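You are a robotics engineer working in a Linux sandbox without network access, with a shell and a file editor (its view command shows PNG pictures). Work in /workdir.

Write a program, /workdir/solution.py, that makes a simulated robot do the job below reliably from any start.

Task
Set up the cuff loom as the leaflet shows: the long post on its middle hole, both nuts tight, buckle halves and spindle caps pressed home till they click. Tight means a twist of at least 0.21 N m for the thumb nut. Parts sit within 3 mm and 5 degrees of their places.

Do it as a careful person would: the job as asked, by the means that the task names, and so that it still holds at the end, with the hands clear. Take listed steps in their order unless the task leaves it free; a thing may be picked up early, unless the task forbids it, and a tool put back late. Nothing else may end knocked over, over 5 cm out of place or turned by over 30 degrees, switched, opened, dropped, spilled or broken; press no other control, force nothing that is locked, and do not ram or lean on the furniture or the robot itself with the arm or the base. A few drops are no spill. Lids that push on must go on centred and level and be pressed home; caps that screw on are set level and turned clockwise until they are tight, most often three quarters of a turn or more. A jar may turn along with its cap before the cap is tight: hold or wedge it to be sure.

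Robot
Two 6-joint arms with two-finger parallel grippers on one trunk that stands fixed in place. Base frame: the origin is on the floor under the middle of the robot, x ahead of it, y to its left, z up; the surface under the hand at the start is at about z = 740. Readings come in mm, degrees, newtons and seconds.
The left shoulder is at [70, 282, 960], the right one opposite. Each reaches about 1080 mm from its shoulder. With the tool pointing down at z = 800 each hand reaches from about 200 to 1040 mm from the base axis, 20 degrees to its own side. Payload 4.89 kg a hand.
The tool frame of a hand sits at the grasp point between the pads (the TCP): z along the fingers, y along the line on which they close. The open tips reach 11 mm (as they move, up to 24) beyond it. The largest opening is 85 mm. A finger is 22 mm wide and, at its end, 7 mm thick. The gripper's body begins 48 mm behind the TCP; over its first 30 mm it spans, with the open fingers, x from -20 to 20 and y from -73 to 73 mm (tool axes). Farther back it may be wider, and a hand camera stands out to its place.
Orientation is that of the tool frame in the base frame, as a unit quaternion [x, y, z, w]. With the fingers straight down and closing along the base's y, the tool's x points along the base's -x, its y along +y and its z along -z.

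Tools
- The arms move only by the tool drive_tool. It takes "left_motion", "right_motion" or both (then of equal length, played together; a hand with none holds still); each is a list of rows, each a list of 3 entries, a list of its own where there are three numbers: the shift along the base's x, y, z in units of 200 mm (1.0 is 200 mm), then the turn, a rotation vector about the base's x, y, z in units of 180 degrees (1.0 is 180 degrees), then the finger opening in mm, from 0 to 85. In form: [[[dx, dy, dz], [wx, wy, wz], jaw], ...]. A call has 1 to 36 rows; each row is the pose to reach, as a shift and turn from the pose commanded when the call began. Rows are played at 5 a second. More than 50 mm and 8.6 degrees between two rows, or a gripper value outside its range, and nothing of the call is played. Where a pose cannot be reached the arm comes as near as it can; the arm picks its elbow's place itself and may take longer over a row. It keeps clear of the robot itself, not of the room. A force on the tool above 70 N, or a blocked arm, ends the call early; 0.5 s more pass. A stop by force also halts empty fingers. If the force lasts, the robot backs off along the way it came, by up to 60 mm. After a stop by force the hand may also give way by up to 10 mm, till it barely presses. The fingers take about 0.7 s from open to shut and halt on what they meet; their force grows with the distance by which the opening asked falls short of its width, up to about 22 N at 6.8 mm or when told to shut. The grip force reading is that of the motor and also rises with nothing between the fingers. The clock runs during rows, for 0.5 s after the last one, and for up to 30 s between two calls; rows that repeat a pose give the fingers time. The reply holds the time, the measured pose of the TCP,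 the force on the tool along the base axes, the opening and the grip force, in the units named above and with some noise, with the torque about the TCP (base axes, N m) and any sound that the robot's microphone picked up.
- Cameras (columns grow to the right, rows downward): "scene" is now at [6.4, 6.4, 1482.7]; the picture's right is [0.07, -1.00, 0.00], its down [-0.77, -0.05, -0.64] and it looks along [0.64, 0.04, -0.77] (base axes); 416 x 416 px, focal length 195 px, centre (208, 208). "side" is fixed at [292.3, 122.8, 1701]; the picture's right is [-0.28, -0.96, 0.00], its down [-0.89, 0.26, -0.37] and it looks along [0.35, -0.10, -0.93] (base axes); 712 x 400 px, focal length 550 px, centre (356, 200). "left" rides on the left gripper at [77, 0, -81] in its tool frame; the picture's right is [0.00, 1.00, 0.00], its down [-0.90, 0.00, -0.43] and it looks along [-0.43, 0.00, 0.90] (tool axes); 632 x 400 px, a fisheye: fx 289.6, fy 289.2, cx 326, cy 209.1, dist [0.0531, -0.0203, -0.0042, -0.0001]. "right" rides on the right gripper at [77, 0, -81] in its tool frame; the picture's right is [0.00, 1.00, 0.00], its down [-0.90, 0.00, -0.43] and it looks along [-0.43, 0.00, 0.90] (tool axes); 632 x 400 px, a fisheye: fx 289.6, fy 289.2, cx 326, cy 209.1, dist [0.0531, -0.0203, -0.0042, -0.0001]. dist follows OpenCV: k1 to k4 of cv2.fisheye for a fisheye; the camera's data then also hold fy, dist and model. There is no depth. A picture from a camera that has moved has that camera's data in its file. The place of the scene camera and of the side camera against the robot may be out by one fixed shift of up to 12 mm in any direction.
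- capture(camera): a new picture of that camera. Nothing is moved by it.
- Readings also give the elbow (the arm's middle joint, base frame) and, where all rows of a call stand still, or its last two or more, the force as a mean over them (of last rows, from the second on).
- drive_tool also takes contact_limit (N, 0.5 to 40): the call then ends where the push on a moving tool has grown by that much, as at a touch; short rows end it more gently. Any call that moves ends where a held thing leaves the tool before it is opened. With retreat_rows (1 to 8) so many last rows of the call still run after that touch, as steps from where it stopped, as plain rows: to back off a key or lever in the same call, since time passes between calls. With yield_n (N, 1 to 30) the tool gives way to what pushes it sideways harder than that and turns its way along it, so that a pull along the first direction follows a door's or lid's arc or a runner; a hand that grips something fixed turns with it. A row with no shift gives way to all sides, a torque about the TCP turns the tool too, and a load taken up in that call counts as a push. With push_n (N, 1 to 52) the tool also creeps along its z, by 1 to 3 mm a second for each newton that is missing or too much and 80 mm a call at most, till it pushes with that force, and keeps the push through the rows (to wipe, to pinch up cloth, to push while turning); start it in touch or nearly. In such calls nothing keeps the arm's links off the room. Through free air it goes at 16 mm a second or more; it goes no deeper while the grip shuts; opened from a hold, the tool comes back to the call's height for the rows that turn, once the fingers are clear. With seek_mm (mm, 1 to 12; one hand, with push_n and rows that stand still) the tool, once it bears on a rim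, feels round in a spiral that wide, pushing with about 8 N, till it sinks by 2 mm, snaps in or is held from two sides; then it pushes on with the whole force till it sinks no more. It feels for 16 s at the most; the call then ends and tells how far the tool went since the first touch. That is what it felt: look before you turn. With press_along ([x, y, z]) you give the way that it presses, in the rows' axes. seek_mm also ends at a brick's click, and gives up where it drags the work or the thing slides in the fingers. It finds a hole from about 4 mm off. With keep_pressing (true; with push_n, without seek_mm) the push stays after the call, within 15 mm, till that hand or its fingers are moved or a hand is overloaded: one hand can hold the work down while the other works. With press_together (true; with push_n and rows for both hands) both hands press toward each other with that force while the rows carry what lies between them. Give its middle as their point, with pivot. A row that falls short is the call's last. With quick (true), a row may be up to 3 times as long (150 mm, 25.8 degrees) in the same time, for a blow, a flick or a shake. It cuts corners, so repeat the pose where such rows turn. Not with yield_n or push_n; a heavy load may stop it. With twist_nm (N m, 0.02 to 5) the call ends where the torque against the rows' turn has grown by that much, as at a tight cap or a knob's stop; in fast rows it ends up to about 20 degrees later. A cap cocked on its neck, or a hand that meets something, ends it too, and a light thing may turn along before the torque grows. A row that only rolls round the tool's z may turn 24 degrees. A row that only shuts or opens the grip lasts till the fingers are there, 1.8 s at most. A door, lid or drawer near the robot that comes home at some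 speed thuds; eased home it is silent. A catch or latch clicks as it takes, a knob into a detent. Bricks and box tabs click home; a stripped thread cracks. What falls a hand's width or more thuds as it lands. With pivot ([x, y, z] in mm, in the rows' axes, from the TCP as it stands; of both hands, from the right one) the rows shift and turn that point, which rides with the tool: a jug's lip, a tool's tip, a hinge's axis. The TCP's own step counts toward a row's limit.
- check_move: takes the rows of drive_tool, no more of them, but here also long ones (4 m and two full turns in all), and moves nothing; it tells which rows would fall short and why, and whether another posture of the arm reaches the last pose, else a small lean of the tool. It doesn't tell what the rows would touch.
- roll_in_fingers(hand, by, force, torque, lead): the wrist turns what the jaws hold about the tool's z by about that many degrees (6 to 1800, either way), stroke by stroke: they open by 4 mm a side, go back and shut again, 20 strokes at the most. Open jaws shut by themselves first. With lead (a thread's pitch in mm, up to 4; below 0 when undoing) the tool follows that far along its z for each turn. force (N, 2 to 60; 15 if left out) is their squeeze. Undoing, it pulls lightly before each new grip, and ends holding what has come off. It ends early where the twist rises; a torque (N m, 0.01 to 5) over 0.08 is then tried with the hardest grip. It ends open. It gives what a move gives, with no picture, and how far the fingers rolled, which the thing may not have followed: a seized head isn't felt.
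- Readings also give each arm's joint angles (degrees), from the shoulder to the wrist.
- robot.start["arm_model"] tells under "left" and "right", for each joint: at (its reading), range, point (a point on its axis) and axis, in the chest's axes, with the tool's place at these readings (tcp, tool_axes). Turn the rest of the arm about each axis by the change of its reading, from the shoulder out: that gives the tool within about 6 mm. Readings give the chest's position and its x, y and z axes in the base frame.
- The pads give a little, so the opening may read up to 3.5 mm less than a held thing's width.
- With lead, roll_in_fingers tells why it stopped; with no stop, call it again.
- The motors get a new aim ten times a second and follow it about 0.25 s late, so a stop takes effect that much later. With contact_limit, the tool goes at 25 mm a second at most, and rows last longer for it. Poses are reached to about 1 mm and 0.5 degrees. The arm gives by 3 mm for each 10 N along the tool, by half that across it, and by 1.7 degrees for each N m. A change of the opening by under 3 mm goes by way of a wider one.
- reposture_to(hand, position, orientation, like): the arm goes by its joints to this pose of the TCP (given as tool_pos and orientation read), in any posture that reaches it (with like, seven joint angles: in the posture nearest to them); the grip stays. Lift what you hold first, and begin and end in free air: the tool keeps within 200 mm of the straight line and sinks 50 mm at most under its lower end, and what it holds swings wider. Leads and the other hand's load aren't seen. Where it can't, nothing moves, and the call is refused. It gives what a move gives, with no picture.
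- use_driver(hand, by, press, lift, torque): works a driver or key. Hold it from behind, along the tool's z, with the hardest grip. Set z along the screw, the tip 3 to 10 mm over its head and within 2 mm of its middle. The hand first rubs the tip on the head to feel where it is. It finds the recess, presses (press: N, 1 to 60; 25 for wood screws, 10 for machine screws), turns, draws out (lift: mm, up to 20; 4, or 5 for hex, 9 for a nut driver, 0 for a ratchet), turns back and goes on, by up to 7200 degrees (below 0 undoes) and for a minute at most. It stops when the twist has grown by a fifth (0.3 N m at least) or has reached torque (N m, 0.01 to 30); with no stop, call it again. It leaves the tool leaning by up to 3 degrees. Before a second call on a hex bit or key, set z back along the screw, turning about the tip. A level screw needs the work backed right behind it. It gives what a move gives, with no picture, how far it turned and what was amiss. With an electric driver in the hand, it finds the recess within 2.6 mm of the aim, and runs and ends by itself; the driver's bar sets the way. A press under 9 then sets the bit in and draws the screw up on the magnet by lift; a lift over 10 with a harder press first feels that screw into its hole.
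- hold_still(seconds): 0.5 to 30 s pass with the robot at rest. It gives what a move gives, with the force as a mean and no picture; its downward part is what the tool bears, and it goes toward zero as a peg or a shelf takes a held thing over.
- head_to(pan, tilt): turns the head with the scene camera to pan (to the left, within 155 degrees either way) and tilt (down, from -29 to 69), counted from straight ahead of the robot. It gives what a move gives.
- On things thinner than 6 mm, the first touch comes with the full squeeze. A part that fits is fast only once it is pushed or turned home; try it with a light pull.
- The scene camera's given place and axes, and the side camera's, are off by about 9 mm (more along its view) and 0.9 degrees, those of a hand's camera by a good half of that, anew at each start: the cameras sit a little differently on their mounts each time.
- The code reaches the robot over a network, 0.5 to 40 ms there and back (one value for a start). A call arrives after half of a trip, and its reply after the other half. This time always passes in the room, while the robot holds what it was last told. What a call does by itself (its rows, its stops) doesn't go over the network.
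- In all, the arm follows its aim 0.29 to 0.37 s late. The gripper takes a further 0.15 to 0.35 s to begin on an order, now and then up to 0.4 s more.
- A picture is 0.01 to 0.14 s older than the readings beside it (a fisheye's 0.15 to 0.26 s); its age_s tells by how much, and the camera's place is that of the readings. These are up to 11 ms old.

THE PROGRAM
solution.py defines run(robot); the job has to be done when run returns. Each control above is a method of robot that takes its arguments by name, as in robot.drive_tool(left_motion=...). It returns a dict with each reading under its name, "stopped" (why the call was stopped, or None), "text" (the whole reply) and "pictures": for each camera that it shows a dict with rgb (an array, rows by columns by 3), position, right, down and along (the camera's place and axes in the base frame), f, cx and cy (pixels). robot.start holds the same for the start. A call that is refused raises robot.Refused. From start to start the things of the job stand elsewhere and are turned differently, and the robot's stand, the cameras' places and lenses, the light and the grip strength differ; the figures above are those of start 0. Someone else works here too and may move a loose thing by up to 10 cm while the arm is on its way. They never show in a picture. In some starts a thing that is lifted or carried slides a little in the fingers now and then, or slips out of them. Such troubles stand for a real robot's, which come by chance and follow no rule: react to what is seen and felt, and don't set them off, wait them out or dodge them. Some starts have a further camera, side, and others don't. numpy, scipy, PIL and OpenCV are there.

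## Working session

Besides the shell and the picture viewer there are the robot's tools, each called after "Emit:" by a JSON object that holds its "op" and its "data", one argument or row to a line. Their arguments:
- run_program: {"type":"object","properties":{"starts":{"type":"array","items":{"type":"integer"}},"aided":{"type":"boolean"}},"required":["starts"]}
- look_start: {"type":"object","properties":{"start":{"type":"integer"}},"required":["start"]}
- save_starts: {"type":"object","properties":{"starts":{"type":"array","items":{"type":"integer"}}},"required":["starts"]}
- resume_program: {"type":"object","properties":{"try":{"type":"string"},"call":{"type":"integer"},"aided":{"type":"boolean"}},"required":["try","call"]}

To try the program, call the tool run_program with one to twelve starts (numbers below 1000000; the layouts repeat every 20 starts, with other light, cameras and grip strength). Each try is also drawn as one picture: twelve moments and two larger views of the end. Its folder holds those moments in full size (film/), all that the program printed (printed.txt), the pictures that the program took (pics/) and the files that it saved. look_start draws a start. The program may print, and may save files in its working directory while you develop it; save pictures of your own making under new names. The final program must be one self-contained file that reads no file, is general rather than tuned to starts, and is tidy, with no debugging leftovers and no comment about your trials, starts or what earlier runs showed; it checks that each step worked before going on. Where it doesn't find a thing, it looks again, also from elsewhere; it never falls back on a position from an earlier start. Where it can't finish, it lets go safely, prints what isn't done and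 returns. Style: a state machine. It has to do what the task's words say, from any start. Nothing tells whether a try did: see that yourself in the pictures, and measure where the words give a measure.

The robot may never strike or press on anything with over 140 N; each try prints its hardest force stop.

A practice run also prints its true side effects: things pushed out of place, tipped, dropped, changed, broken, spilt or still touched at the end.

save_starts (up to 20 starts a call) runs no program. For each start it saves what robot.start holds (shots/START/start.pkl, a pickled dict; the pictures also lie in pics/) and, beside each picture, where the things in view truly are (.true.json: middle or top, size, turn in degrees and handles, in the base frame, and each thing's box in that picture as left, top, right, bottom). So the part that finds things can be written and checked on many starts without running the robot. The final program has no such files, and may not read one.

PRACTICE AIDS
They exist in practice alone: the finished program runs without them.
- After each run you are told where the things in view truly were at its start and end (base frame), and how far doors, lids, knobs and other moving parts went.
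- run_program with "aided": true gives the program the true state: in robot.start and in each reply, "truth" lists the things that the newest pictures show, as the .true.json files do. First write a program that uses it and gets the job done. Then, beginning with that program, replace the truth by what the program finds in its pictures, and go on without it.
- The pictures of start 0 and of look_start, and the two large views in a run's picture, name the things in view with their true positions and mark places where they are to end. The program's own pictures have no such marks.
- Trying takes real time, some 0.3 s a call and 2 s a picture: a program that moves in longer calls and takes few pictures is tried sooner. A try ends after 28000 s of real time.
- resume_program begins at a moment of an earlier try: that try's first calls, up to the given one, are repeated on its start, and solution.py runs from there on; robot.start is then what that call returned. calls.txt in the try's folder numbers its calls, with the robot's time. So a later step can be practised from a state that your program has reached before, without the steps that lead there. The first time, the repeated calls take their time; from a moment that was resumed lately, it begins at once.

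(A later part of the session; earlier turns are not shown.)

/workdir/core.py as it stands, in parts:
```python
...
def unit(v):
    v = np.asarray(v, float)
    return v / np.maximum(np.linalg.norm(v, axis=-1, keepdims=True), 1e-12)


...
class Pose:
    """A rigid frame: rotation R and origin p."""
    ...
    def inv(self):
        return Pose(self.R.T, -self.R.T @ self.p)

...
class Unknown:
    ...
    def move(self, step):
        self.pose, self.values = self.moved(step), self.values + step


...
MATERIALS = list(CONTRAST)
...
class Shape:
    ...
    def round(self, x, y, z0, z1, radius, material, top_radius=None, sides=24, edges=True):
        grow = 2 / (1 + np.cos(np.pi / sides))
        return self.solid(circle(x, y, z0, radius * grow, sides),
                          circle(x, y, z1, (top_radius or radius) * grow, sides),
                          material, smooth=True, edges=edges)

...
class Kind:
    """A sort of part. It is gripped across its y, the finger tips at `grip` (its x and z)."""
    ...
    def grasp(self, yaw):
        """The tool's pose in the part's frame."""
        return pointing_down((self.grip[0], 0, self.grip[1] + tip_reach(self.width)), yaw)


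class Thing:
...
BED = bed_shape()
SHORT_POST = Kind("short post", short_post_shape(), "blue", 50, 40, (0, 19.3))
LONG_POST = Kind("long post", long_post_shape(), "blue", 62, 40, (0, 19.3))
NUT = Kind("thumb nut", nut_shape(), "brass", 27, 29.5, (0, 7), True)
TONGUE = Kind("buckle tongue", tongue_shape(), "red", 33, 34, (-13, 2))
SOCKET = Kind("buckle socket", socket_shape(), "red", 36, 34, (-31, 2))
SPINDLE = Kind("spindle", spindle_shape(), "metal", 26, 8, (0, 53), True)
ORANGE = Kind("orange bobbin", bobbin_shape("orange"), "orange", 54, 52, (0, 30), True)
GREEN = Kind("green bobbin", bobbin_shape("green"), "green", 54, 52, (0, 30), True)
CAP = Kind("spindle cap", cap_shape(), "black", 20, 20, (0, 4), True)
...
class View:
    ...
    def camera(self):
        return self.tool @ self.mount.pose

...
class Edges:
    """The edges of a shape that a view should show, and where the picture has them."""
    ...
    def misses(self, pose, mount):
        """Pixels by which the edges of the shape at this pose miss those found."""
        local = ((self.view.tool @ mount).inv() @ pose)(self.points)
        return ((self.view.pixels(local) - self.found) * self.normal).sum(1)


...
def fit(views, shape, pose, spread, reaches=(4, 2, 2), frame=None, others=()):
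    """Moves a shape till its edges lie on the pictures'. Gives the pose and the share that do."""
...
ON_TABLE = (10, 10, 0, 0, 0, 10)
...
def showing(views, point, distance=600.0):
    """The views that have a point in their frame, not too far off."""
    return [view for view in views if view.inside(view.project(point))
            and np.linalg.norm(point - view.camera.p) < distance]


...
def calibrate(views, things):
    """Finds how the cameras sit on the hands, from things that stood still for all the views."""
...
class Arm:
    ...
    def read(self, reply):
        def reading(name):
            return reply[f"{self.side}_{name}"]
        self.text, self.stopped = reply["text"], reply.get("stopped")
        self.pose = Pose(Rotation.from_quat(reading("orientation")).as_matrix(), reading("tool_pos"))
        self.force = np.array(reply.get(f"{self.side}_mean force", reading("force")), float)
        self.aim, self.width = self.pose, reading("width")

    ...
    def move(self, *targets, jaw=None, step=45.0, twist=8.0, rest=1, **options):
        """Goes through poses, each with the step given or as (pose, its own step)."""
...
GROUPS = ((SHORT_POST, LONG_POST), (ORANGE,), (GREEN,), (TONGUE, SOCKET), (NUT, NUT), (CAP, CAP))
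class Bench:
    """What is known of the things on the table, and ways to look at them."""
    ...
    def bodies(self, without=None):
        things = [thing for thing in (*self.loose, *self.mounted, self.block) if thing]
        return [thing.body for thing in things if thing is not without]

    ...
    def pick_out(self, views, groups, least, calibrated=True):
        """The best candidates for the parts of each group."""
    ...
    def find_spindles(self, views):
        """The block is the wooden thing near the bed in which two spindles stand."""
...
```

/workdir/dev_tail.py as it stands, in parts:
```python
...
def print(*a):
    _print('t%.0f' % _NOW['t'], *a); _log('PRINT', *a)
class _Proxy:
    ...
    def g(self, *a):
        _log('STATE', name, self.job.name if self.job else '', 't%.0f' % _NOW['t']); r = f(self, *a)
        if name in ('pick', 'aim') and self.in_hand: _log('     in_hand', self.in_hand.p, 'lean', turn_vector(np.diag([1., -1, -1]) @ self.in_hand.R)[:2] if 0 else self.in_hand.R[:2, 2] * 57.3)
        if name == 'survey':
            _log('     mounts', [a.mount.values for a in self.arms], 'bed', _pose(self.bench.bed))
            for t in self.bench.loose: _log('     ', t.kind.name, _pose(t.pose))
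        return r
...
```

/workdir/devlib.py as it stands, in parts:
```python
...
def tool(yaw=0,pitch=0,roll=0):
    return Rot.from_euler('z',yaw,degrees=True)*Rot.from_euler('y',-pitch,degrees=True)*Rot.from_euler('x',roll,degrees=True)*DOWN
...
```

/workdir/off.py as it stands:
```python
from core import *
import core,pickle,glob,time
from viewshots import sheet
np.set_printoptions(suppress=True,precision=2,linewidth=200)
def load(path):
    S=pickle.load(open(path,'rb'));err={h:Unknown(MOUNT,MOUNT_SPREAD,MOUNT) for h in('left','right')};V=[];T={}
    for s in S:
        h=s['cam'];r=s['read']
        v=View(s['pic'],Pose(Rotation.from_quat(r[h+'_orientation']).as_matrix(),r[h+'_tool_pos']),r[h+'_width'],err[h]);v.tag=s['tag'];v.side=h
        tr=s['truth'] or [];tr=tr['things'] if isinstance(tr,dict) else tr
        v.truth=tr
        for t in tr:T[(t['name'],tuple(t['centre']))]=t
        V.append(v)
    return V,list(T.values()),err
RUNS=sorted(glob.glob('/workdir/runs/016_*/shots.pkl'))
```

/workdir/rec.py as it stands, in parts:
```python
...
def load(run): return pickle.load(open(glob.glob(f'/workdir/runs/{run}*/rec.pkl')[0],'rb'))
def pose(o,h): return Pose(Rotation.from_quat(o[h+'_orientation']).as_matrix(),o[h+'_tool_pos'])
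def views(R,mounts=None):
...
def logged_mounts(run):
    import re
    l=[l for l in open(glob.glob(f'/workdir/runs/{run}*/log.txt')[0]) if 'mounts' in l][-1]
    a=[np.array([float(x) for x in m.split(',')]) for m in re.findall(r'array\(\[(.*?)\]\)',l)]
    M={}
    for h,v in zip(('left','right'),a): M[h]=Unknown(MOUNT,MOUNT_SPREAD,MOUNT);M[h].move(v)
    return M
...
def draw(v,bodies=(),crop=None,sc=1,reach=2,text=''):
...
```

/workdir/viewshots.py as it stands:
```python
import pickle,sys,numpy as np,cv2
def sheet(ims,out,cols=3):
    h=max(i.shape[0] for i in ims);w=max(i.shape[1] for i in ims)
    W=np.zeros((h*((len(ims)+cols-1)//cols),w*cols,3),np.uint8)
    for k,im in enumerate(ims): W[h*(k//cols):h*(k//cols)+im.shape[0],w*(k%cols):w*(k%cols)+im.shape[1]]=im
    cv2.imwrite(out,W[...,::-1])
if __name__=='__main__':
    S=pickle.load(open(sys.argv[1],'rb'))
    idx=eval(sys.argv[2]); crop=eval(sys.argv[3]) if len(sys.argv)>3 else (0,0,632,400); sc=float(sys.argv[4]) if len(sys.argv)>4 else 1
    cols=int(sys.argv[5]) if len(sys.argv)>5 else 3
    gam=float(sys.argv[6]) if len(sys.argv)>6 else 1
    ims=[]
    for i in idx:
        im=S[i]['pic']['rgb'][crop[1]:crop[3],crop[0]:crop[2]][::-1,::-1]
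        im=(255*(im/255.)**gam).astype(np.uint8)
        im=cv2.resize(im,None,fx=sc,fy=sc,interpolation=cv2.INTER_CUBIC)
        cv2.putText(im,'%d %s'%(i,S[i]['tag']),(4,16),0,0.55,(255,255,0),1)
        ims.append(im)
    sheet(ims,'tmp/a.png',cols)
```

View /workdir/tmp/a.png

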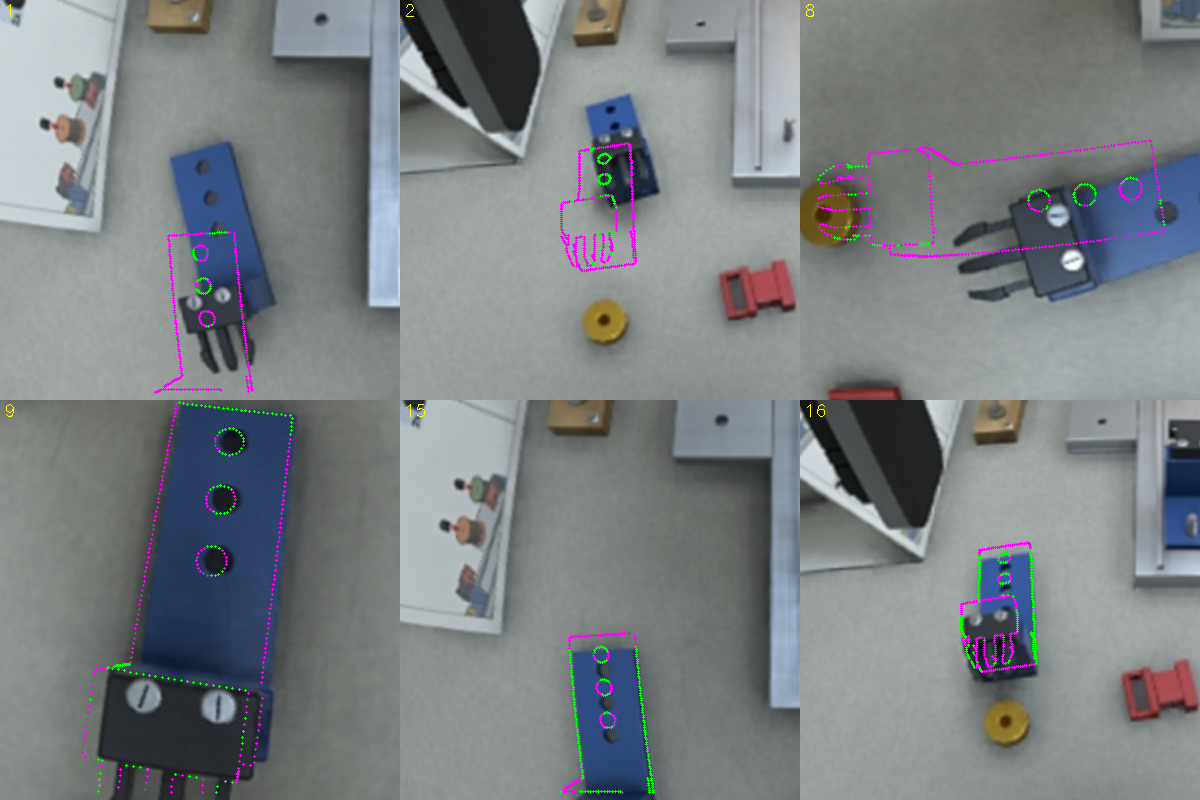

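```bash
cd /workdir && grep -A32 'STATE pick short' runs/017_start41/log.txt | cut -c1-280 | head -36; python3 - <<'E'
from rec import *
R=load('017_start41');V,M=views(R,logged_mounts('017_start41'))
print([t for t in V[13].truth if 'short' in t['name']])
sheet([draw(V[k],[],None,1,text=k) for k in (12,13,14,15)],'tmp/a.png',2)
E
```

```text
STATE pick short post t98
   #26 l t100 [661.  -52.6 886.5] yaw 92.8 tilt 0.1 F [-0.7  0.   1.2] Tz -0.03 w 56.2 j6 -59.2 
   #27 l t107 [660.  -52.8 782. ] yaw 93.3 tilt 0.3 F [-0.8  0.5 -0.1] Tz 0.01 w 56.2 j6 -58.7 {'contact_limit': 4}
   #28 l t109 [659.9 -52.8 782.1] yaw 93.3 tilt 0.1 F [ 0.4  0.3 -0.7] Tz 0.03 w 39.7 j6 -58.7 
   #29 l t111 [660.  -53.  881.7] yaw 93.3 tilt 0.3 F [ 0.1  0.1 -0.9] Tz -0.03 w 39.7 j6 -58.7 
     in_hand [ 0.35  0.   42.1 ] lean [0. 0.]
STATE aim short post t111
   #30 l t114 [447.  161.1 881.7] yaw 101.6 tilt 0.3 F [ 0.4 -1.  -2. ] Tz -0.04 w 39.7 j6 -61.3 
   #31 capture pic 12
     settle aim short post merit 0.94 [447.33 160.28 839.34] yaw -78.4 tilt 0.4 moved [ 0.18 -1.   -0.33] truth-est [0.16 1.38 0.21] tilt 90
     bed share 0.79 [463.47  82.08 740.  ] yaw -78.3 tilt 0.0 moved [-0.05 -0.01  0.  ]
     in_hand [-0.79 -0.02 42.36] lean [ 0.24 -0.03]
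STATE insert short post t114
   #32 l t116 [434.1 221.2 883.1] yaw 102.1 tilt 0.4 F [ 0.5  0.3 -0.6] Tz 0.01 w 39.7 j6 -68.2 
   #33 l t119 [435.2 220.8 833.3] yaw 101.6 tilt 0.5 F [ 0.6 -0.1 -1.7] Tz 0.02 w 39.7 j6 -68.6 {'contact_limit': 4}
   #34 l t120 [435.3 220.7 830.5] yaw 101.6 tilt 0.4 F [ 0.5  0.5 -1. ] Tz 0.01 w 39.7 j6 -69.0 
   #35 l t121 [434.4 220.4 829.1] yaw 101.6 tilt 0.5 F [-0.1  0.1 -1.4] Tz 0.01 w 39.7 j6 -68.6 
   #36 l t123 [435.  221.5 827. ] yaw 102.1 tilt 0.5 F [ 0.6  0.3 -1.3] Tz 0.03 w 39.7 j6 -68.2 
   #37 l t124 [434.4 221.1 823.5] yaw 101.4 tilt 0.5 F [0.3 0.6 0. ] Tz -0.04 w 39.7 j6 -68.7 {'contact_limit': 4} | stopped in row 6 (left hand): the force on the tool changed by as much as was asked; the commanded pose now lies on the row's line, as far along as th
PRINT short post: stopped 23.1 mm short of its place
   #38 l t126 [434.6 221.2 830.3] yaw 101.6 tilt 0.3 F [ 0.7  0.4 -1.2] Tz -0.04 w 39.7 j6 -68.8 
   #39 l t128 [434.6 221.2 883. ] yaw 101.6 tilt 0.3 F [-0.1 -0.2  0.1] Tz -0.02 w 0.0 j6 -68.8  | stopped in row 4 (left hand): the held thing left the tool; the commanded pose is now the measured one
PRINT short post: the part slipped out of the fingers
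STATE recover short post t128
   #40 l hold_still t129 [434.6 221.2 883. ] yaw 101.6 tilt 0.3 F [-0.2  1.  -0.3] Tz 0.0 w 0.0 j6 -68.8 {'seconds': 0.5}
   #41 l t131 [434.6 221.2 883. ] yaw 101.6 tilt 0.3 F [ 0.8  0.4 -0.5] Tz 0.01 w 55.9 j6 -68.8 
   #42 l t132 [434.6 221.2 883. ] yaw 101.6 tilt 0.3 F [-0.8  0.1 -0.8] Tz 0.0 w 55.9 j6 -68.8 
STATE search short post t132
   #43 l t135 [451.2 237.  950.1] yaw 150.0 tilt 0.3 F [ 0.6 -1.  -0.3] Tz 0.01 w 84.6 j6 -23.1 
   #44 capture pic 13
   #45 l t139 [451.7 237.  950.3] yaw -150.0 tilt 0.3 F [ 0.3 -0.2  0.7] Tz 0.01 w 84.6 j6 37.0 
   #46 capture pic 14
     candidates short post 0.55 [449. 171. 771.] t0;
[{'name': 'short post', 'centre': [442.0, 182.0, 791.0], 'size': [61.0, 40.0, 79.0], 'yaw': 99.0, 'tilt': 164, 'foot_top_z': [745.0, 837.0]}]
```

View /workdir/tmp/a.png

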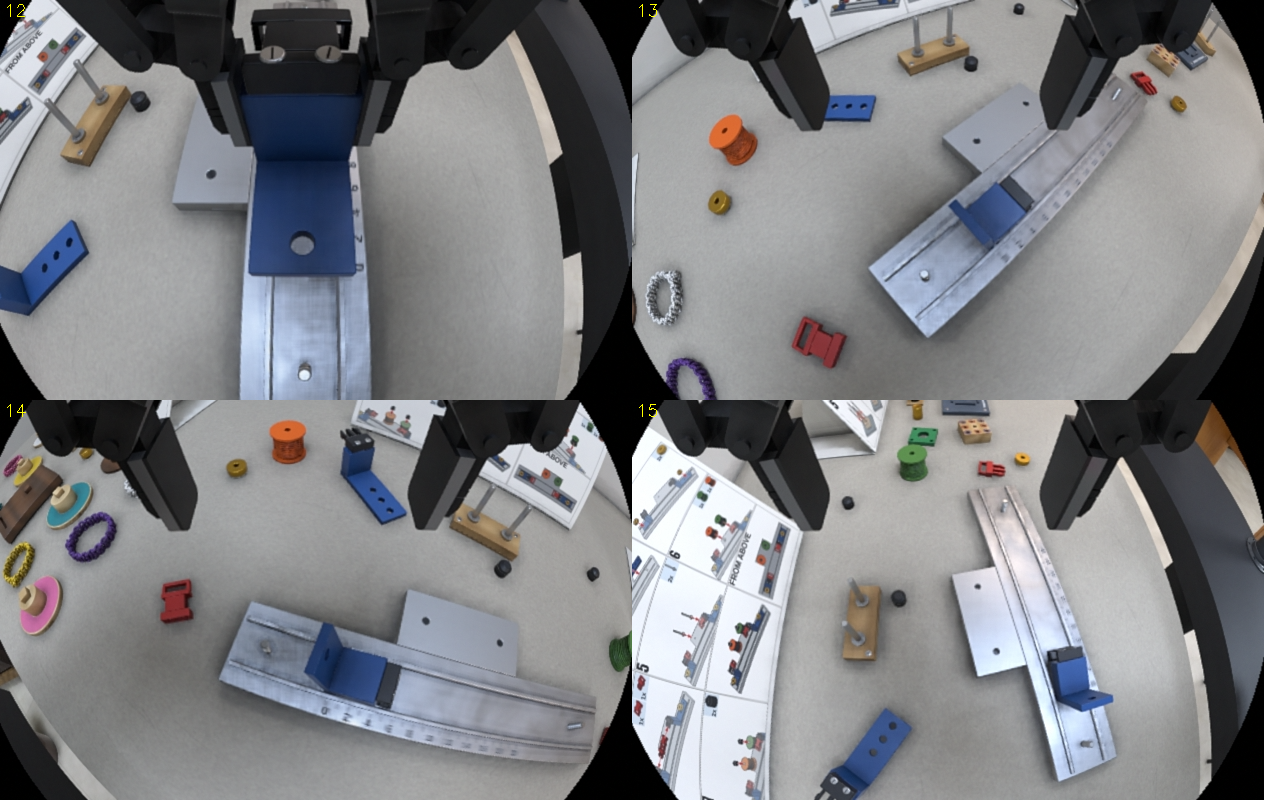

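```bash
cd /workdir && python3 - <<'E'
from rec import *
ims=[]
for run in ('017_start40','017_start41','017_start42','017_start43'):
    R=load(run);V,M=views(R,logged_mounts(run))
    L=open(glob.glob(f'runs/{run}/log.txt')[0]).read().split('\n')
    ih=[l for l in L if 'in_hand' in l];print(run,*ih[:3],sep='\n')
    print(*[l[:130] for l in L if 'settle aim' in l or 'settle locate' in l or 'settle measure' in l][:4],sep='\n')
    p=[float(x) for x in ih[0].split('[')[1].split(']')[0].split()]
    v=V[12];pre=v.tool@Pose(SHORT_POST.grasp(180).inv().R,p)
    ims.append(draw(v,[(SHORT_POST.shape,pre)],(pre([-15,0,20]),130),2.3,text=run))
sheet(ims,'tmp/a.png',2)
E
```

```text
017_start40
     in_hand [ 1.58  0.   40.31] lean [0. 0.]
     in_hand [-0.11  0.12 40.69] lean [1.18 0.08]
     in_hand [-0.1   0.17 40.82] lean [1.04 0.09]
     settle locate short post merit 0.92 [ 668.02 -126.68  740.  ] yaw -91.5 tilt 0.0 moved [ 0.19 -1.25  0.  ] truth-est [-0.45  
     settle aim short post merit 0.90 [572.78 130.35 839.01] yaw -89.9 tilt 1.1 moved [ 0.13 -1.07 -0.72] truth-est [-0.74  0.55  
     settle aim short post merit 0.91 [572.65 131.23 839.28] yaw -89.8 tilt 0.3 moved [ 0.04 -0.06 -0.1 ] truth-est [-0.44  1.17  
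     settle measure short post merit 0.88 [572.4  191.28 758.  ] yaw -90.0 tilt 0.0 moved [-0.45  0.37  0.  ] truth-est [ 0.59  0.
017_start41
     in_hand [ 0.35  0.   42.1 ] lean [0. 0.]
     in_hand [-0.79 -0.02 42.36] lean [ 0.24 -0.03]
     settle locate short post merit 0.92 [660.45 -52.47 740.  ] yaw -86.9 tilt 0.0 moved [ 0.27 -1.89  0.  ] truth-est [ 0.46 -0.0
     settle aim short post merit 0.94 [447.33 160.28 839.34] yaw -78.4 tilt 0.4 moved [ 0.18 -1.   -0.33] truth-est [0.16 1.38 0.2
017_start42
     in_hand [ 0.66  0.   42.11] lean [0. 0.]
     in_hand [-0.52 -0.21 42.52] lean [2.43 0.09]
     in_hand [-0.47 -0.21 42.58] lean [2.26 0.08]
     settle locate short post merit 0.93 [ 744.27 -235.86  740.  ] yaw -102.8 tilt 0.0 moved [-0.41 -1.24  0.  ] truth-est [ 0.08 
     settle aim short post merit 0.94 [549.89 -19.08 839.59] yaw -96.1 tilt 2.5 moved [-0.21  0.12 -1.14] truth-est [-0.02  0.4   
     settle aim short post merit 0.93 [549.03 -17.24 839.64] yaw -96.6 tilt 0.2 moved [-0.02 -0.04 -0.01] truth-est [ 0.17 -0.21  
     settle measure short post merit 0.85 [557.42  41.25 758.  ] yaw -96.3 tilt 0.0 moved [-0.25  0.5   0.  ] truth-est [ 0.77  0.
017_start43
     in_hand [-0.18  0.   43.1 ] lean [0. 0.]
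     in_hand [-1.23  0.05 43.03] lean [ 1.73 -0.06]
     in_hand [-1.11  0.02 42.93] lean [ 1.69 -0.06]
     settle locate short post merit 0.91 [658.11 -86.17 740.  ] yaw -70.2 tilt 0.0 moved [ 0.61 -1.62  0.  ] truth-est [-0.51  0.6
     settle aim short post merit 0.93 [525.06 128.71 841.97] yaw -89.7 tilt 1.9 moved [ 0.03 -0.13 -0.45] truth-est [ 0.29 -0.19  
     settle aim short post merit 0.95 [521.94 132.17 840.36] yaw -89.7 tilt 0.2 moved [-0.03  0.09  0.12] truth-est [0.05 0.32 0.0
     settle measure short post merit 0.86 [522.78 191.16 758.  ] yaw -89.9 tilt 0.0 moved [-0.07  0.44  0.  ] truth-est [ 0.24  0.
```

View /workdir/tmp/a.png

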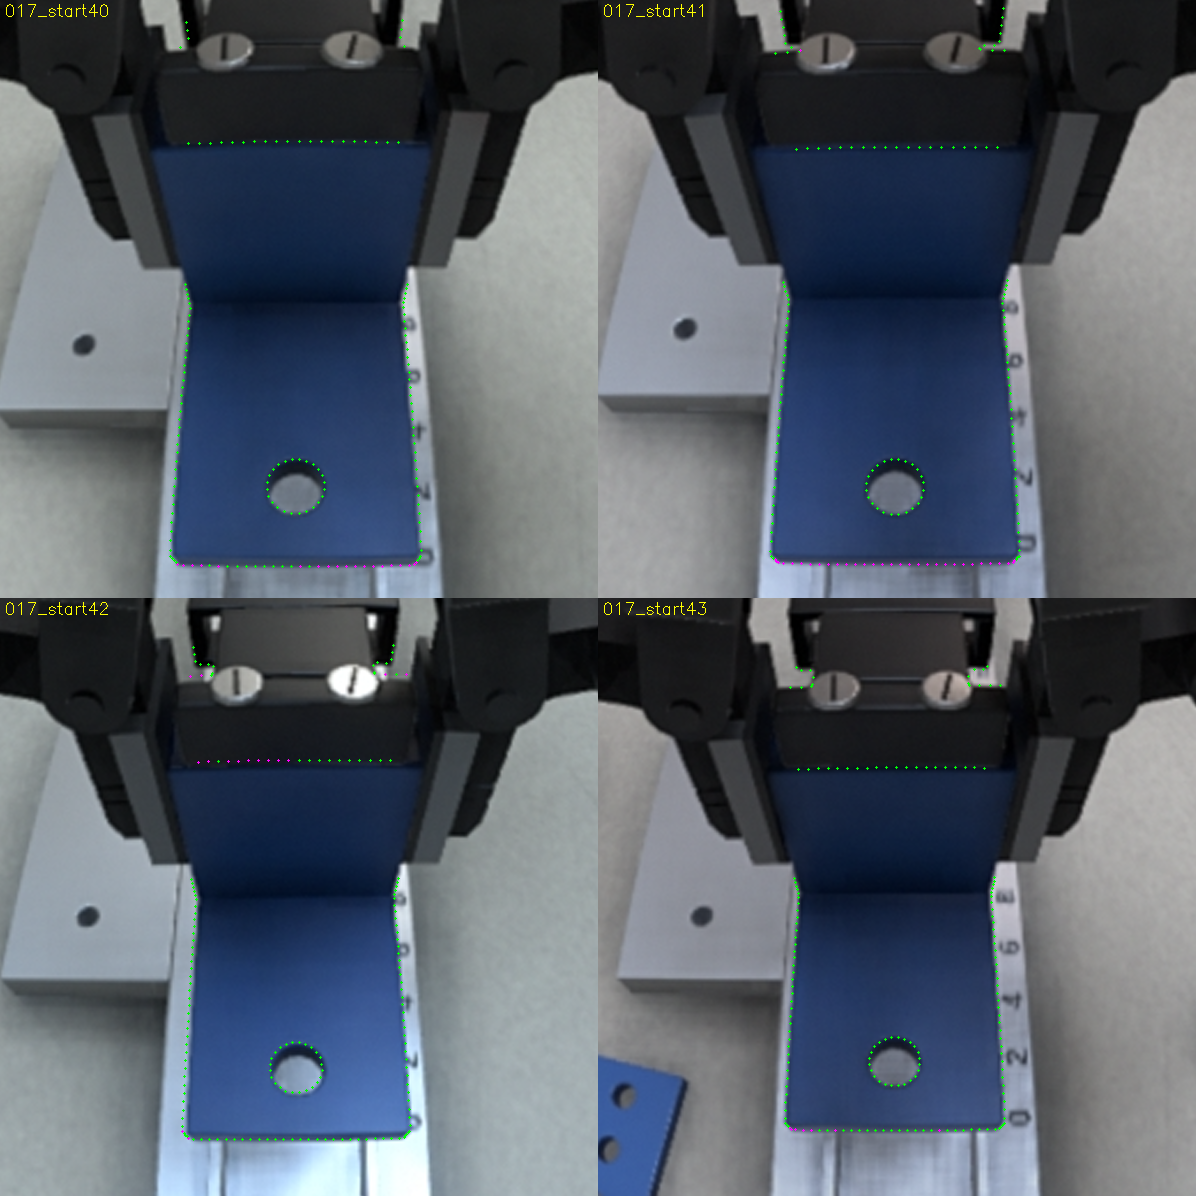

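```bash
cd /workdir && cat > t5.py <<'E'
from off import *
import sys
out=[]
for p in RUNS[int(sys.argv[1])::2]:
    V,T,err=load(p);S=V[:6];C=[v for v in V if v.tag=='cal']
    b=Bench([])
    anchors=b.pick_out(S,GROUPS[:4],0.62,False);calibrate(S+C,anchors)
    things=b.pick_out(S+C,GROUPS,0.66);calibrate(V,things);calibrate(V,things)
    b.loose=things;bed=pickle.load(open(p+'.items','rb'))[1];bed,sh=fit(V,BED,bed,ON_TABLE,(6,3,2,2),others=b.bodies());b.bed=bed;b.find_spindles(S+C)
    pickle.dump(dict(m={h:err[h].values for h in err},things=[(t.kind.name,t.pose.R,t.pose.p) for t in b.loose],bed=(bed.R,bed.p)),open(p+'.gold','wb'))
E
(OMP_NUM_THREADS=1 python3 t5.py 0 & OMP_NUM_THREADS=1 python3 t5.py 1; wait)
cat >> off.py <<'E'
KN={k.name:k for k in (SHORT_POST,LONG_POST,NUT,TONGUE,SOCKET,SPINDLE,ORANGE,GREEN,CAP)}
def gold(p):
    V,T,err=load(p);g=pickle.load(open(p+'.gold','rb'))
    for h in err: err[h].move(g['m'][h])
    return V,[Thing(KN[n],Pose(R,q)) for n,R,q in g['things']],Pose(*g['bed']),err
E
cat > t6.py <<'E'
from off import *
import collections,sys
rows=collections.defaultdict(list)
for p in RUNS:
    V,things,bed,err=gold(p)
    for t in things+[Thing(Kind('bed',BED,'metal',1),bed)]:
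        if t.kind.name not in sys.argv[1:]: continue
        s=t.kind.shape
        for v in showing(V,t.middle,290 if t.kind.name!='bed' else 420):
            e=Edges(v,s,t.pose,2,[o.body for o in things if o is not t])
            if not len(e.points): continue
            m=e.misses(t.pose,v.mount.pose);eye=t.pose.inv()(v.camera.p)
            for q,mi,w in zip(e.points,m,e.weight):
                d=np.linalg.norm(q-eye)
                if w<0.3 or d>290: continue
                i=np.argmin(np.abs(s.points-q).sum(1));r=(q-eye)/d;tg=s.tangents[i];n=unit(np.cross(r,tg));n*=np.sign(n@s.faces[i].sum(0))
                ax=np.argmax(np.abs(tg))
                if s.is_hole[i]: key=('hole',round(q[2]),int(round(q[0]/20)),'x+' if s.faces[i][1][0]<-0.7 else 'x-' if s.faces[i][1][0]>0.7 else 'y')
                elif t.kind.is_round: key=(ax==2,round(np.hypot(*q[:2])),round(q[2]) if ax!=2 else 0)
                else: key=(MATERIALS[s.material[i]],'xyz'[ax],)+tuple(round(float(abs(q[k]) if k==1 and t.kind.name!='bed' else q[k]),0) for k in range(3) if k!=ax)
                rows[(t.kind.name,)+key].append((-mi*d/290,abs(n@s.faces[i][0]),abs(n@s.faces[i][1])))
for k in sorted(rows,key=str):
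    a=np.array(rows[k])
    if len(a)<60: continue
    c=a[:,1]+a[:,2]-1
    print(k,len(a),'out by %.2f sd %.2f |'%(np.median(a[:,0]),a[:,0].std()),' '.join('%.2f'%np.median(a[m,0]) if m.sum()>15 else '  - ' for m in ((c<0.2)&(a[:,1]>a[:,2]),c>=0.3,(c<0.2)&(a[:,1]<a[:,2]))))
E
python3 t6.py 'short post' 'long post' 'thumb nut' 'spindle cap' 'orange bobbin' spindle bed | sed "s/np.True_/T/;s/np.False_/F/;s/'//g"
```

```text
(bed, hole, 18, -2, y) 60 out by 0.09 sd 0.31 |   -  0.11 -0.01
(bed, hole, 18, 2, y) 104 out by 0.04 sd 0.41 |   -  0.08 -0.00
(bed, metal, x, -21.0, 18.0) 638 out by 0.53 sd 0.69 | 0.55 0.50   - 
(bed, metal, x, -21.0, 22.0) 934 out by -0.66 sd 0.63 | -0.73 -0.57   - 
(bed, metal, x, -25.0, 18.0) 306 out by -0.01 sd 0.48 | -0.73 -0.00   - 
(bed, metal, x, -25.0, 22.0) 738 out by -0.21 sd 0.54 | -0.10 -0.30   - 
(bed, metal, x, -42.0, 0.0) 306 out by -0.24 sd 0.80 | -0.71 -0.47   - 
(bed, metal, x, -42.0, 18.0) 851 out by -0.04 sd 0.51 | 0.06 0.13   - 
(bed, metal, x, 105.0, 0.0) 80 out by -0.98 sd 1.33 | -1.07 -0.19   - 
(bed, metal, x, 105.0, 18.0) 206 out by 0.25 sd 0.31 | 0.25 0.25   - 
(bed, metal, x, 21.0, 18.0) 600 out by 0.18 sd 0.63 | 0.13 0.24   - 
(bed, metal, x, 21.0, 22.0) 982 out by -0.08 sd 0.67 | -0.51 -0.32   - 
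(bed, metal, x, 25.0, 18.0) 386 out by 0.03 sd 0.59 | 0.46 0.08   - 
(bed, metal, x, 25.0, 22.0) 934 out by 0.08 sd 0.58 | 0.24 -0.17   - 
(bed, metal, x, 42.0, 0.0) 269 out by -0.17 sd 0.73 | 0.06 -0.72   - 
(bed, metal, x, 42.0, 18.0) 1113 out by 0.11 sd 0.39 | 0.19 -0.08   - 
(bed, metal, y, -220.0, 0.0) 115 out by -0.11 sd 0.57 | 0.03 0.13   - 
(bed, metal, y, -220.0, 18.0) 202 out by -0.10 sd 0.43 | -0.13 -0.14   - 
(bed, metal, y, -70.0, 18.0) 65 out by 0.21 sd 0.40 | 0.28 0.14   - 
(bed, metal, y, 220.0, 0.0) 99 out by -0.53 sd 0.58 | -0.52   -    - 
(bed, metal, y, 220.0, 18.0) 180 out by -0.08 sd 0.44 | -0.08   -    - 
(bed, metal, y, 70.0, 0.0) 85 out by -0.74 sd 1.08 |   -  -0.80   - 
(bed, metal, y, 70.0, 18.0) 121 out by 0.40 sd 0.38 |   -  0.41   - 
(bed, metal, z, -185.0, -4.0) 92 out by 0.03 sd 0.56 |   -  0.03   - 
(bed, metal, z, -185.0, 4.0) 86 out by 0.38 sd 0.54 |   -  0.38   - 
(bed, metal, z, 165.0, -4.0) 93 out by -0.02 sd 0.33 |   -  -0.02   - 
(bed, metal, z, 165.0, 4.0) 96 out by 0.32 sd 0.43 |   -  0.32   - 
(bed, metal, z, 168.0, -1.0) 64 out by -0.01 sd 0.48 |   -  -0.01   - 
(long post, black, x, 10.0, 51.0) 362 out by 0.02 sd 0.29 | 0.00 0.15 -0.03
(long post, black, x, 10.0, 58.0) 207 out by 0.12 sd 0.21 | 0.16 -0.02   - 
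(long post, black, x, 11.0, 57.0) 125 out by -0.05 sd 0.19 |   -  -0.12 -0.04
(long post, black, x, 12.0, 58.0) 62 out by -0.01 sd 0.15 |   -  -0.09   - 
(long post, black, x, 13.0, 51.0) 113 out by -0.29 sd 0.38 | -0.34 -0.10   - 
(long post, black, x, 13.0, 58.0) 433 out by -0.04 sd 0.41 | -0.01 -0.12 0.03
(long post, black, x, 14.0, 51.0) 67 out by -0.11 sd 0.30 | -0.00 -0.27   - 
(long post, black, x, 14.0, 58.0) 153 out by -0.01 sd 0.16 | 0.03 -0.09   - 
(long post, black, x, 17.0, 48.0) 285 out by -0.31 sd 0.46 | -0.30 -0.30   - 
(long post, black, x, 17.0, 61.0) 751 out by -0.06 sd 0.58 | 0.12 -0.58   - 
(long post, black, x, 2.0, 51.0) 371 out by -0.09 sd 0.29 | -0.09 -0.04   - 
(long post, black, x, 2.0, 58.0) 495 out by 0.04 sd 0.19 | 0.05 -0.07 0.06
(long post, black, x, 9.0, 52.0) 158 out by -0.07 sd 0.27 |   -  -0.03 -0.09
(long post, black, y, -9.0, 48.0) 618 out by -0.44 sd 0.42 | -0.21 -0.60   - 
(long post, black, y, -9.0, 61.0) 291 out by -0.37 sd 0.51 | -0.26 -0.55   - 
(long post, black, y, 10.0, 48.0) 130 out by -0.30 sd 0.43 | -0.25 -0.52   - 
(long post, black, y, 10.0, 61.0) 330 out by -0.33 sd 0.39 | 0.11 -0.49   - 
(long post, black, y, 34.0, 57.0) 63 out by -0.18 sd 0.19 |   -  -0.19   - 
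(long post, black, z, -9.0, 17.0) 320 out by -0.44 sd 0.62 | -0.23 -0.62 -0.21
(long post, black, z, 10.0, 17.0) 149 out by -0.27 sd 0.30 | -0.02 -0.42   - 
(long post, black, z, 21.0, 10.0) 82 out by 0.31 sd 0.48 |   -    -  0.23
(long post, black, z, 21.0, 14.0) 103 out by 0.01 sd 0.22 |   -  0.01 -0.02
(long post, black, z, 26.0, 10.0) 68 out by 0.43 sd 0.50 |   -    -  0.36
(long post, black, z, 26.0, 14.0) 84 out by -0.08 sd 0.27 | -0.07   -    - 
(long post, black, z, 30.0, 2.0) 121 out by -0.06 sd 0.47 | -0.03   -  -0.18
(long post, black, z, 34.0, 8.0) 88 out by -0.19 sd 0.21 | -0.18   -  -0.26
(long post, blue, x, 20.0, 0.0) 1180 out by -0.59 sd 0.38 | -0.43 -0.80   - 
(long post, blue, x, 20.0, 48.0) 416 out by -0.08 sd 0.22 | -0.07   -    - 
(long post, blue, x, 20.0, 8.0) 2688 out by -0.14 sd 0.21 | -0.12 -0.35   - 
(long post, blue, y, -96.0, 0.0) 233 out by -0.43 sd 0.48 | -0.47 -0.39   - 
(long post, blue, y, -96.0, 8.0) 507 out by 0.01 sd 0.22 | 0.15 -0.10   - 
(long post, blue, y, 8.0, 0.0) 183 out by -0.57 sd 0.52 | -0.49 -0.59   - 
(long post, blue, y, 8.0, 8.0) 104 out by 0.76 sd 1.09 | 0.75   -    - 
(long post, blue, z, -8.0, 20.0) 705 out by -0.21 sd 0.26 | -0.23 -0.14 -0.21
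(long post, blue, z, -96.0, 20.0) 103 out by -0.56 sd 0.43 |   -  -0.87 -0.18
(long post, blue, z, 8.0, 20.0) 291 out by -0.48 sd 0.49 | -0.33 -0.51 -0.79
(long post, hole, 8, -2, x+) 203 out by 0.29 sd 0.35 |   -  0.36 0.14
(long post, hole, 8, -2, x-) 215 out by -0.06 sd 0.36 |   -  0.13 -0.33
(long post, hole, 8, -2, y) 419 out by 0.13 sd 0.36 |   -  0.36 0.02
(long post, hole, 8, -3, x+) 213 out by 0.25 sd 0.31 |   -  0.39 0.05
(long post, hole, 8, -3, x-) 216 out by -0.02 sd 0.34 |   -  0.07 -0.40
(long post, hole, 8, -3, y) 424 out by 0.13 sd 0.34 |   -  0.42 -0.04
(long post, hole, 8, -4, x+) 208 out by 0.09 sd 0.36 |   -  0.26 -0.13
(long post, hole, 8, -4, x-) 210 out by 0.07 sd 0.34 |   -  0.26 -0.30
(long post, hole, 8, -4, y) 420 out by 0.05 sd 0.39 |   -  0.48 -0.04
(orange bobbin, hole, 44, 0, x+) 114 out by 0.11 sd 0.23 |   -  0.05   - 
(orange bobbin, hole, 44, 0, x-) 114 out by 0.09 sd 0.20 |   -  0.09   - 
(orange bobbin, hole, 44, 0, y) 228 out by 0.13 sd 0.21 |   -  0.13 0.14
(orange bobbin, F, 26, 0) 405 out by -0.39 sd 0.28 | -0.27 -0.57   - 
(orange bobbin, F, 26, 3) 118 out by -0.23 sd 0.23 | -0.23   -    - 
(orange bobbin, F, 26, 41) 146 out by -0.26 sd 0.28 | -0.21 -0.56   - 
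(orange bobbin, F, 26, 44) 531 out by -0.10 sd 0.18 | -0.06 -0.10   - 
(orange bobbin, T, 22, 0) 95 out by 0.05 sd 0.60 |   -  0.05   - 
(orange bobbin, T, 26, 0) 78 out by -0.15 sd 0.17 |   -  -0.15   - 
(short post, black, x, 11.0, 49.0) 188 out by 0.26 sd 0.39 | 0.17 0.50   - 
(short post, black, x, 11.0, 59.0) 77 out by 0.61 sd 0.32 | 0.61   -    - 
(short post, black, x, 11.0, 61.0) 335 out by 0.24 sd 0.48 | 0.33 0.01   - 
(short post, black, x, 17.0, 48.0) 159 out by -0.14 sd 0.39 | -0.08 -0.19   - 
(short post, black, x, 17.0, 61.0) 415 out by 0.08 sd 0.35 | 0.15 -0.30   - 
(short post, black, y, -4.0, 48.0) 83 out by 0.11 sd 0.35 |   -  0.05   - 
(short post, black, y, -4.0, 61.0) 113 out by 0.16 sd 0.54 | 0.61 -0.16   - 
(short post, black, y, -9.0, 48.0) 440 out by -0.08 sd 0.59 | 0.62 -0.37   - 
(short post, black, y, -9.0, 61.0) 393 out by -0.10 sd 0.43 | 0.30 -0.25   - 
(short post, black, y, 14.0, 48.0) 101 out by 0.14 sd 0.29 | 0.25 0.11   - 
(short post, black, y, 14.0, 61.0) 78 out by 0.25 sd 0.38 | 0.46 -0.17   - 
(short post, black, y, 23.0, 48.0) 374 out by -0.01 sd 0.32 | 0.08 -0.16   - 
(short post, black, y, 23.0, 61.0) 395 out by -0.12 sd 0.29 | 0.14 -0.23   - 
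(short post, black, z, -4.0, 17.0) 200 out by -0.17 sd 0.32 | -0.05 -0.17 -0.14
(short post, black, z, -9.0, 17.0) 258 out by -0.19 sd 0.36 | -0.09 -0.24 0.02
(short post, black, z, 14.0, 17.0) 193 out by 0.08 sd 0.29 | 0.04 0.10 0.07
(short post, black, z, 23.0, 17.0) 197 out by -0.06 sd 0.25 |   -  -0.07 -0.05
(short post, blue, x, 20.0, 0.0) 668 out by -0.55 sd 0.49 | -0.39 -0.60   - 
(short post, blue, x, 20.0, 48.0) 486 out by -0.26 sd 0.25 | -0.24 -0.43   - 
(short post, blue, x, 20.0, 8.0) 1152 out by -0.15 sd 0.27 | -0.14 -0.25   - 
(short post, blue, y, -56.0, 0.0) 260 out by -0.19 sd 0.30 | -0.09 -0.49   - 
(short post, blue, y, -56.0, 8.0) 414 out by 0.03 sd 0.24 | 0.18 -0.00   - 
(short post, blue, y, 8.0, 0.0) 230 out by -0.01 sd 0.33 | 0.10 -0.02   - 
(short post, blue, y, 8.0, 48.0) 159 out by -0.26 sd 0.38 | 0.01 -0.45   - 
(short post, blue, z, -56.0, 20.0) 89 out by -0.69 sd 0.42 |   -  -0.93   - 
(short post, blue, z, -8.0, 20.0) 492 out by -0.37 sd 0.24 | -0.24 -0.36 -0.45
(short post, blue, z, 8.0, 20.0) 406 out by -0.42 sd 0.36 | -0.03 -0.42 -0.47
(short post, hole, 8, -2, x+) 198 out by -0.03 sd 0.39 |   -  0.26 -0.09
(short post, hole, 8, -2, x-) 200 out by 0.01 sd 0.42 |   -  0.10 -0.31
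(short post, hole, 8, -2, y) 399 out by 0.01 sd 0.37 |   -  0.30 -0.15
(spindle cap, F, 10, 0) 462 out by -0.27 sd 0.22 | -0.22 -0.31   - 
(spindle cap, F, 10, 14) 1178 out by -0.08 sd 0.27 | -0.08 -0.05   - 
(spindle cap, T, 10, 0) 726 out by -0.27 sd 0.25 |   -  -0.27   - 
(spindle, F, 4, 0) 112 out by -0.36 sd 0.96 | -0.50 -0.54   - 
(spindle, F, 4, 18) 395 out by 0.02 sd 0.33 | -0.00 0.08   - 
(spindle, F, 4, 75) 759 out by -0.67 sd 0.68 | -0.37 -0.75   - 
(spindle, F, 9, 14) 586 out by -0.09 sd 0.65 | -0.43 0.08   - 
(spindle, F, 9, 18) 1035 out by -0.01 sd 0.35 | 0.00 0.02   - 
(spindle, T, 4, 0) 3989 out by -0.10 sd 0.36 |   -  -0.10   - 
(spindle, T, 9, 0) 192 out by -0.07 sd 0.44 |   -  -0.07   - 
(thumb nut, hole, 15, 0, x+) 272 out by 0.09 sd 0.28 |   -  0.14 -0.14
(thumb nut, hole, 15, 0, x-) 276 out by 0.00 sd 0.27 |   -  0.06 -0.13
(thumb nut, hole, 15, 0, y) 547 out by 0.03 sd 0.25 |   -  0.06 -0.02
(thumb nut, F, 15, 15) 1155 out by -0.13 sd 0.26 | -0.06 -0.20   - 
(thumb nut, F, 15, 5) 791 out by -0.50 sd 0.46 | -1.04 -0.36   - 
(thumb nut, T, 15, 0) 508 out by -0.34 sd 0.45 |   -  -0.34   - 
```

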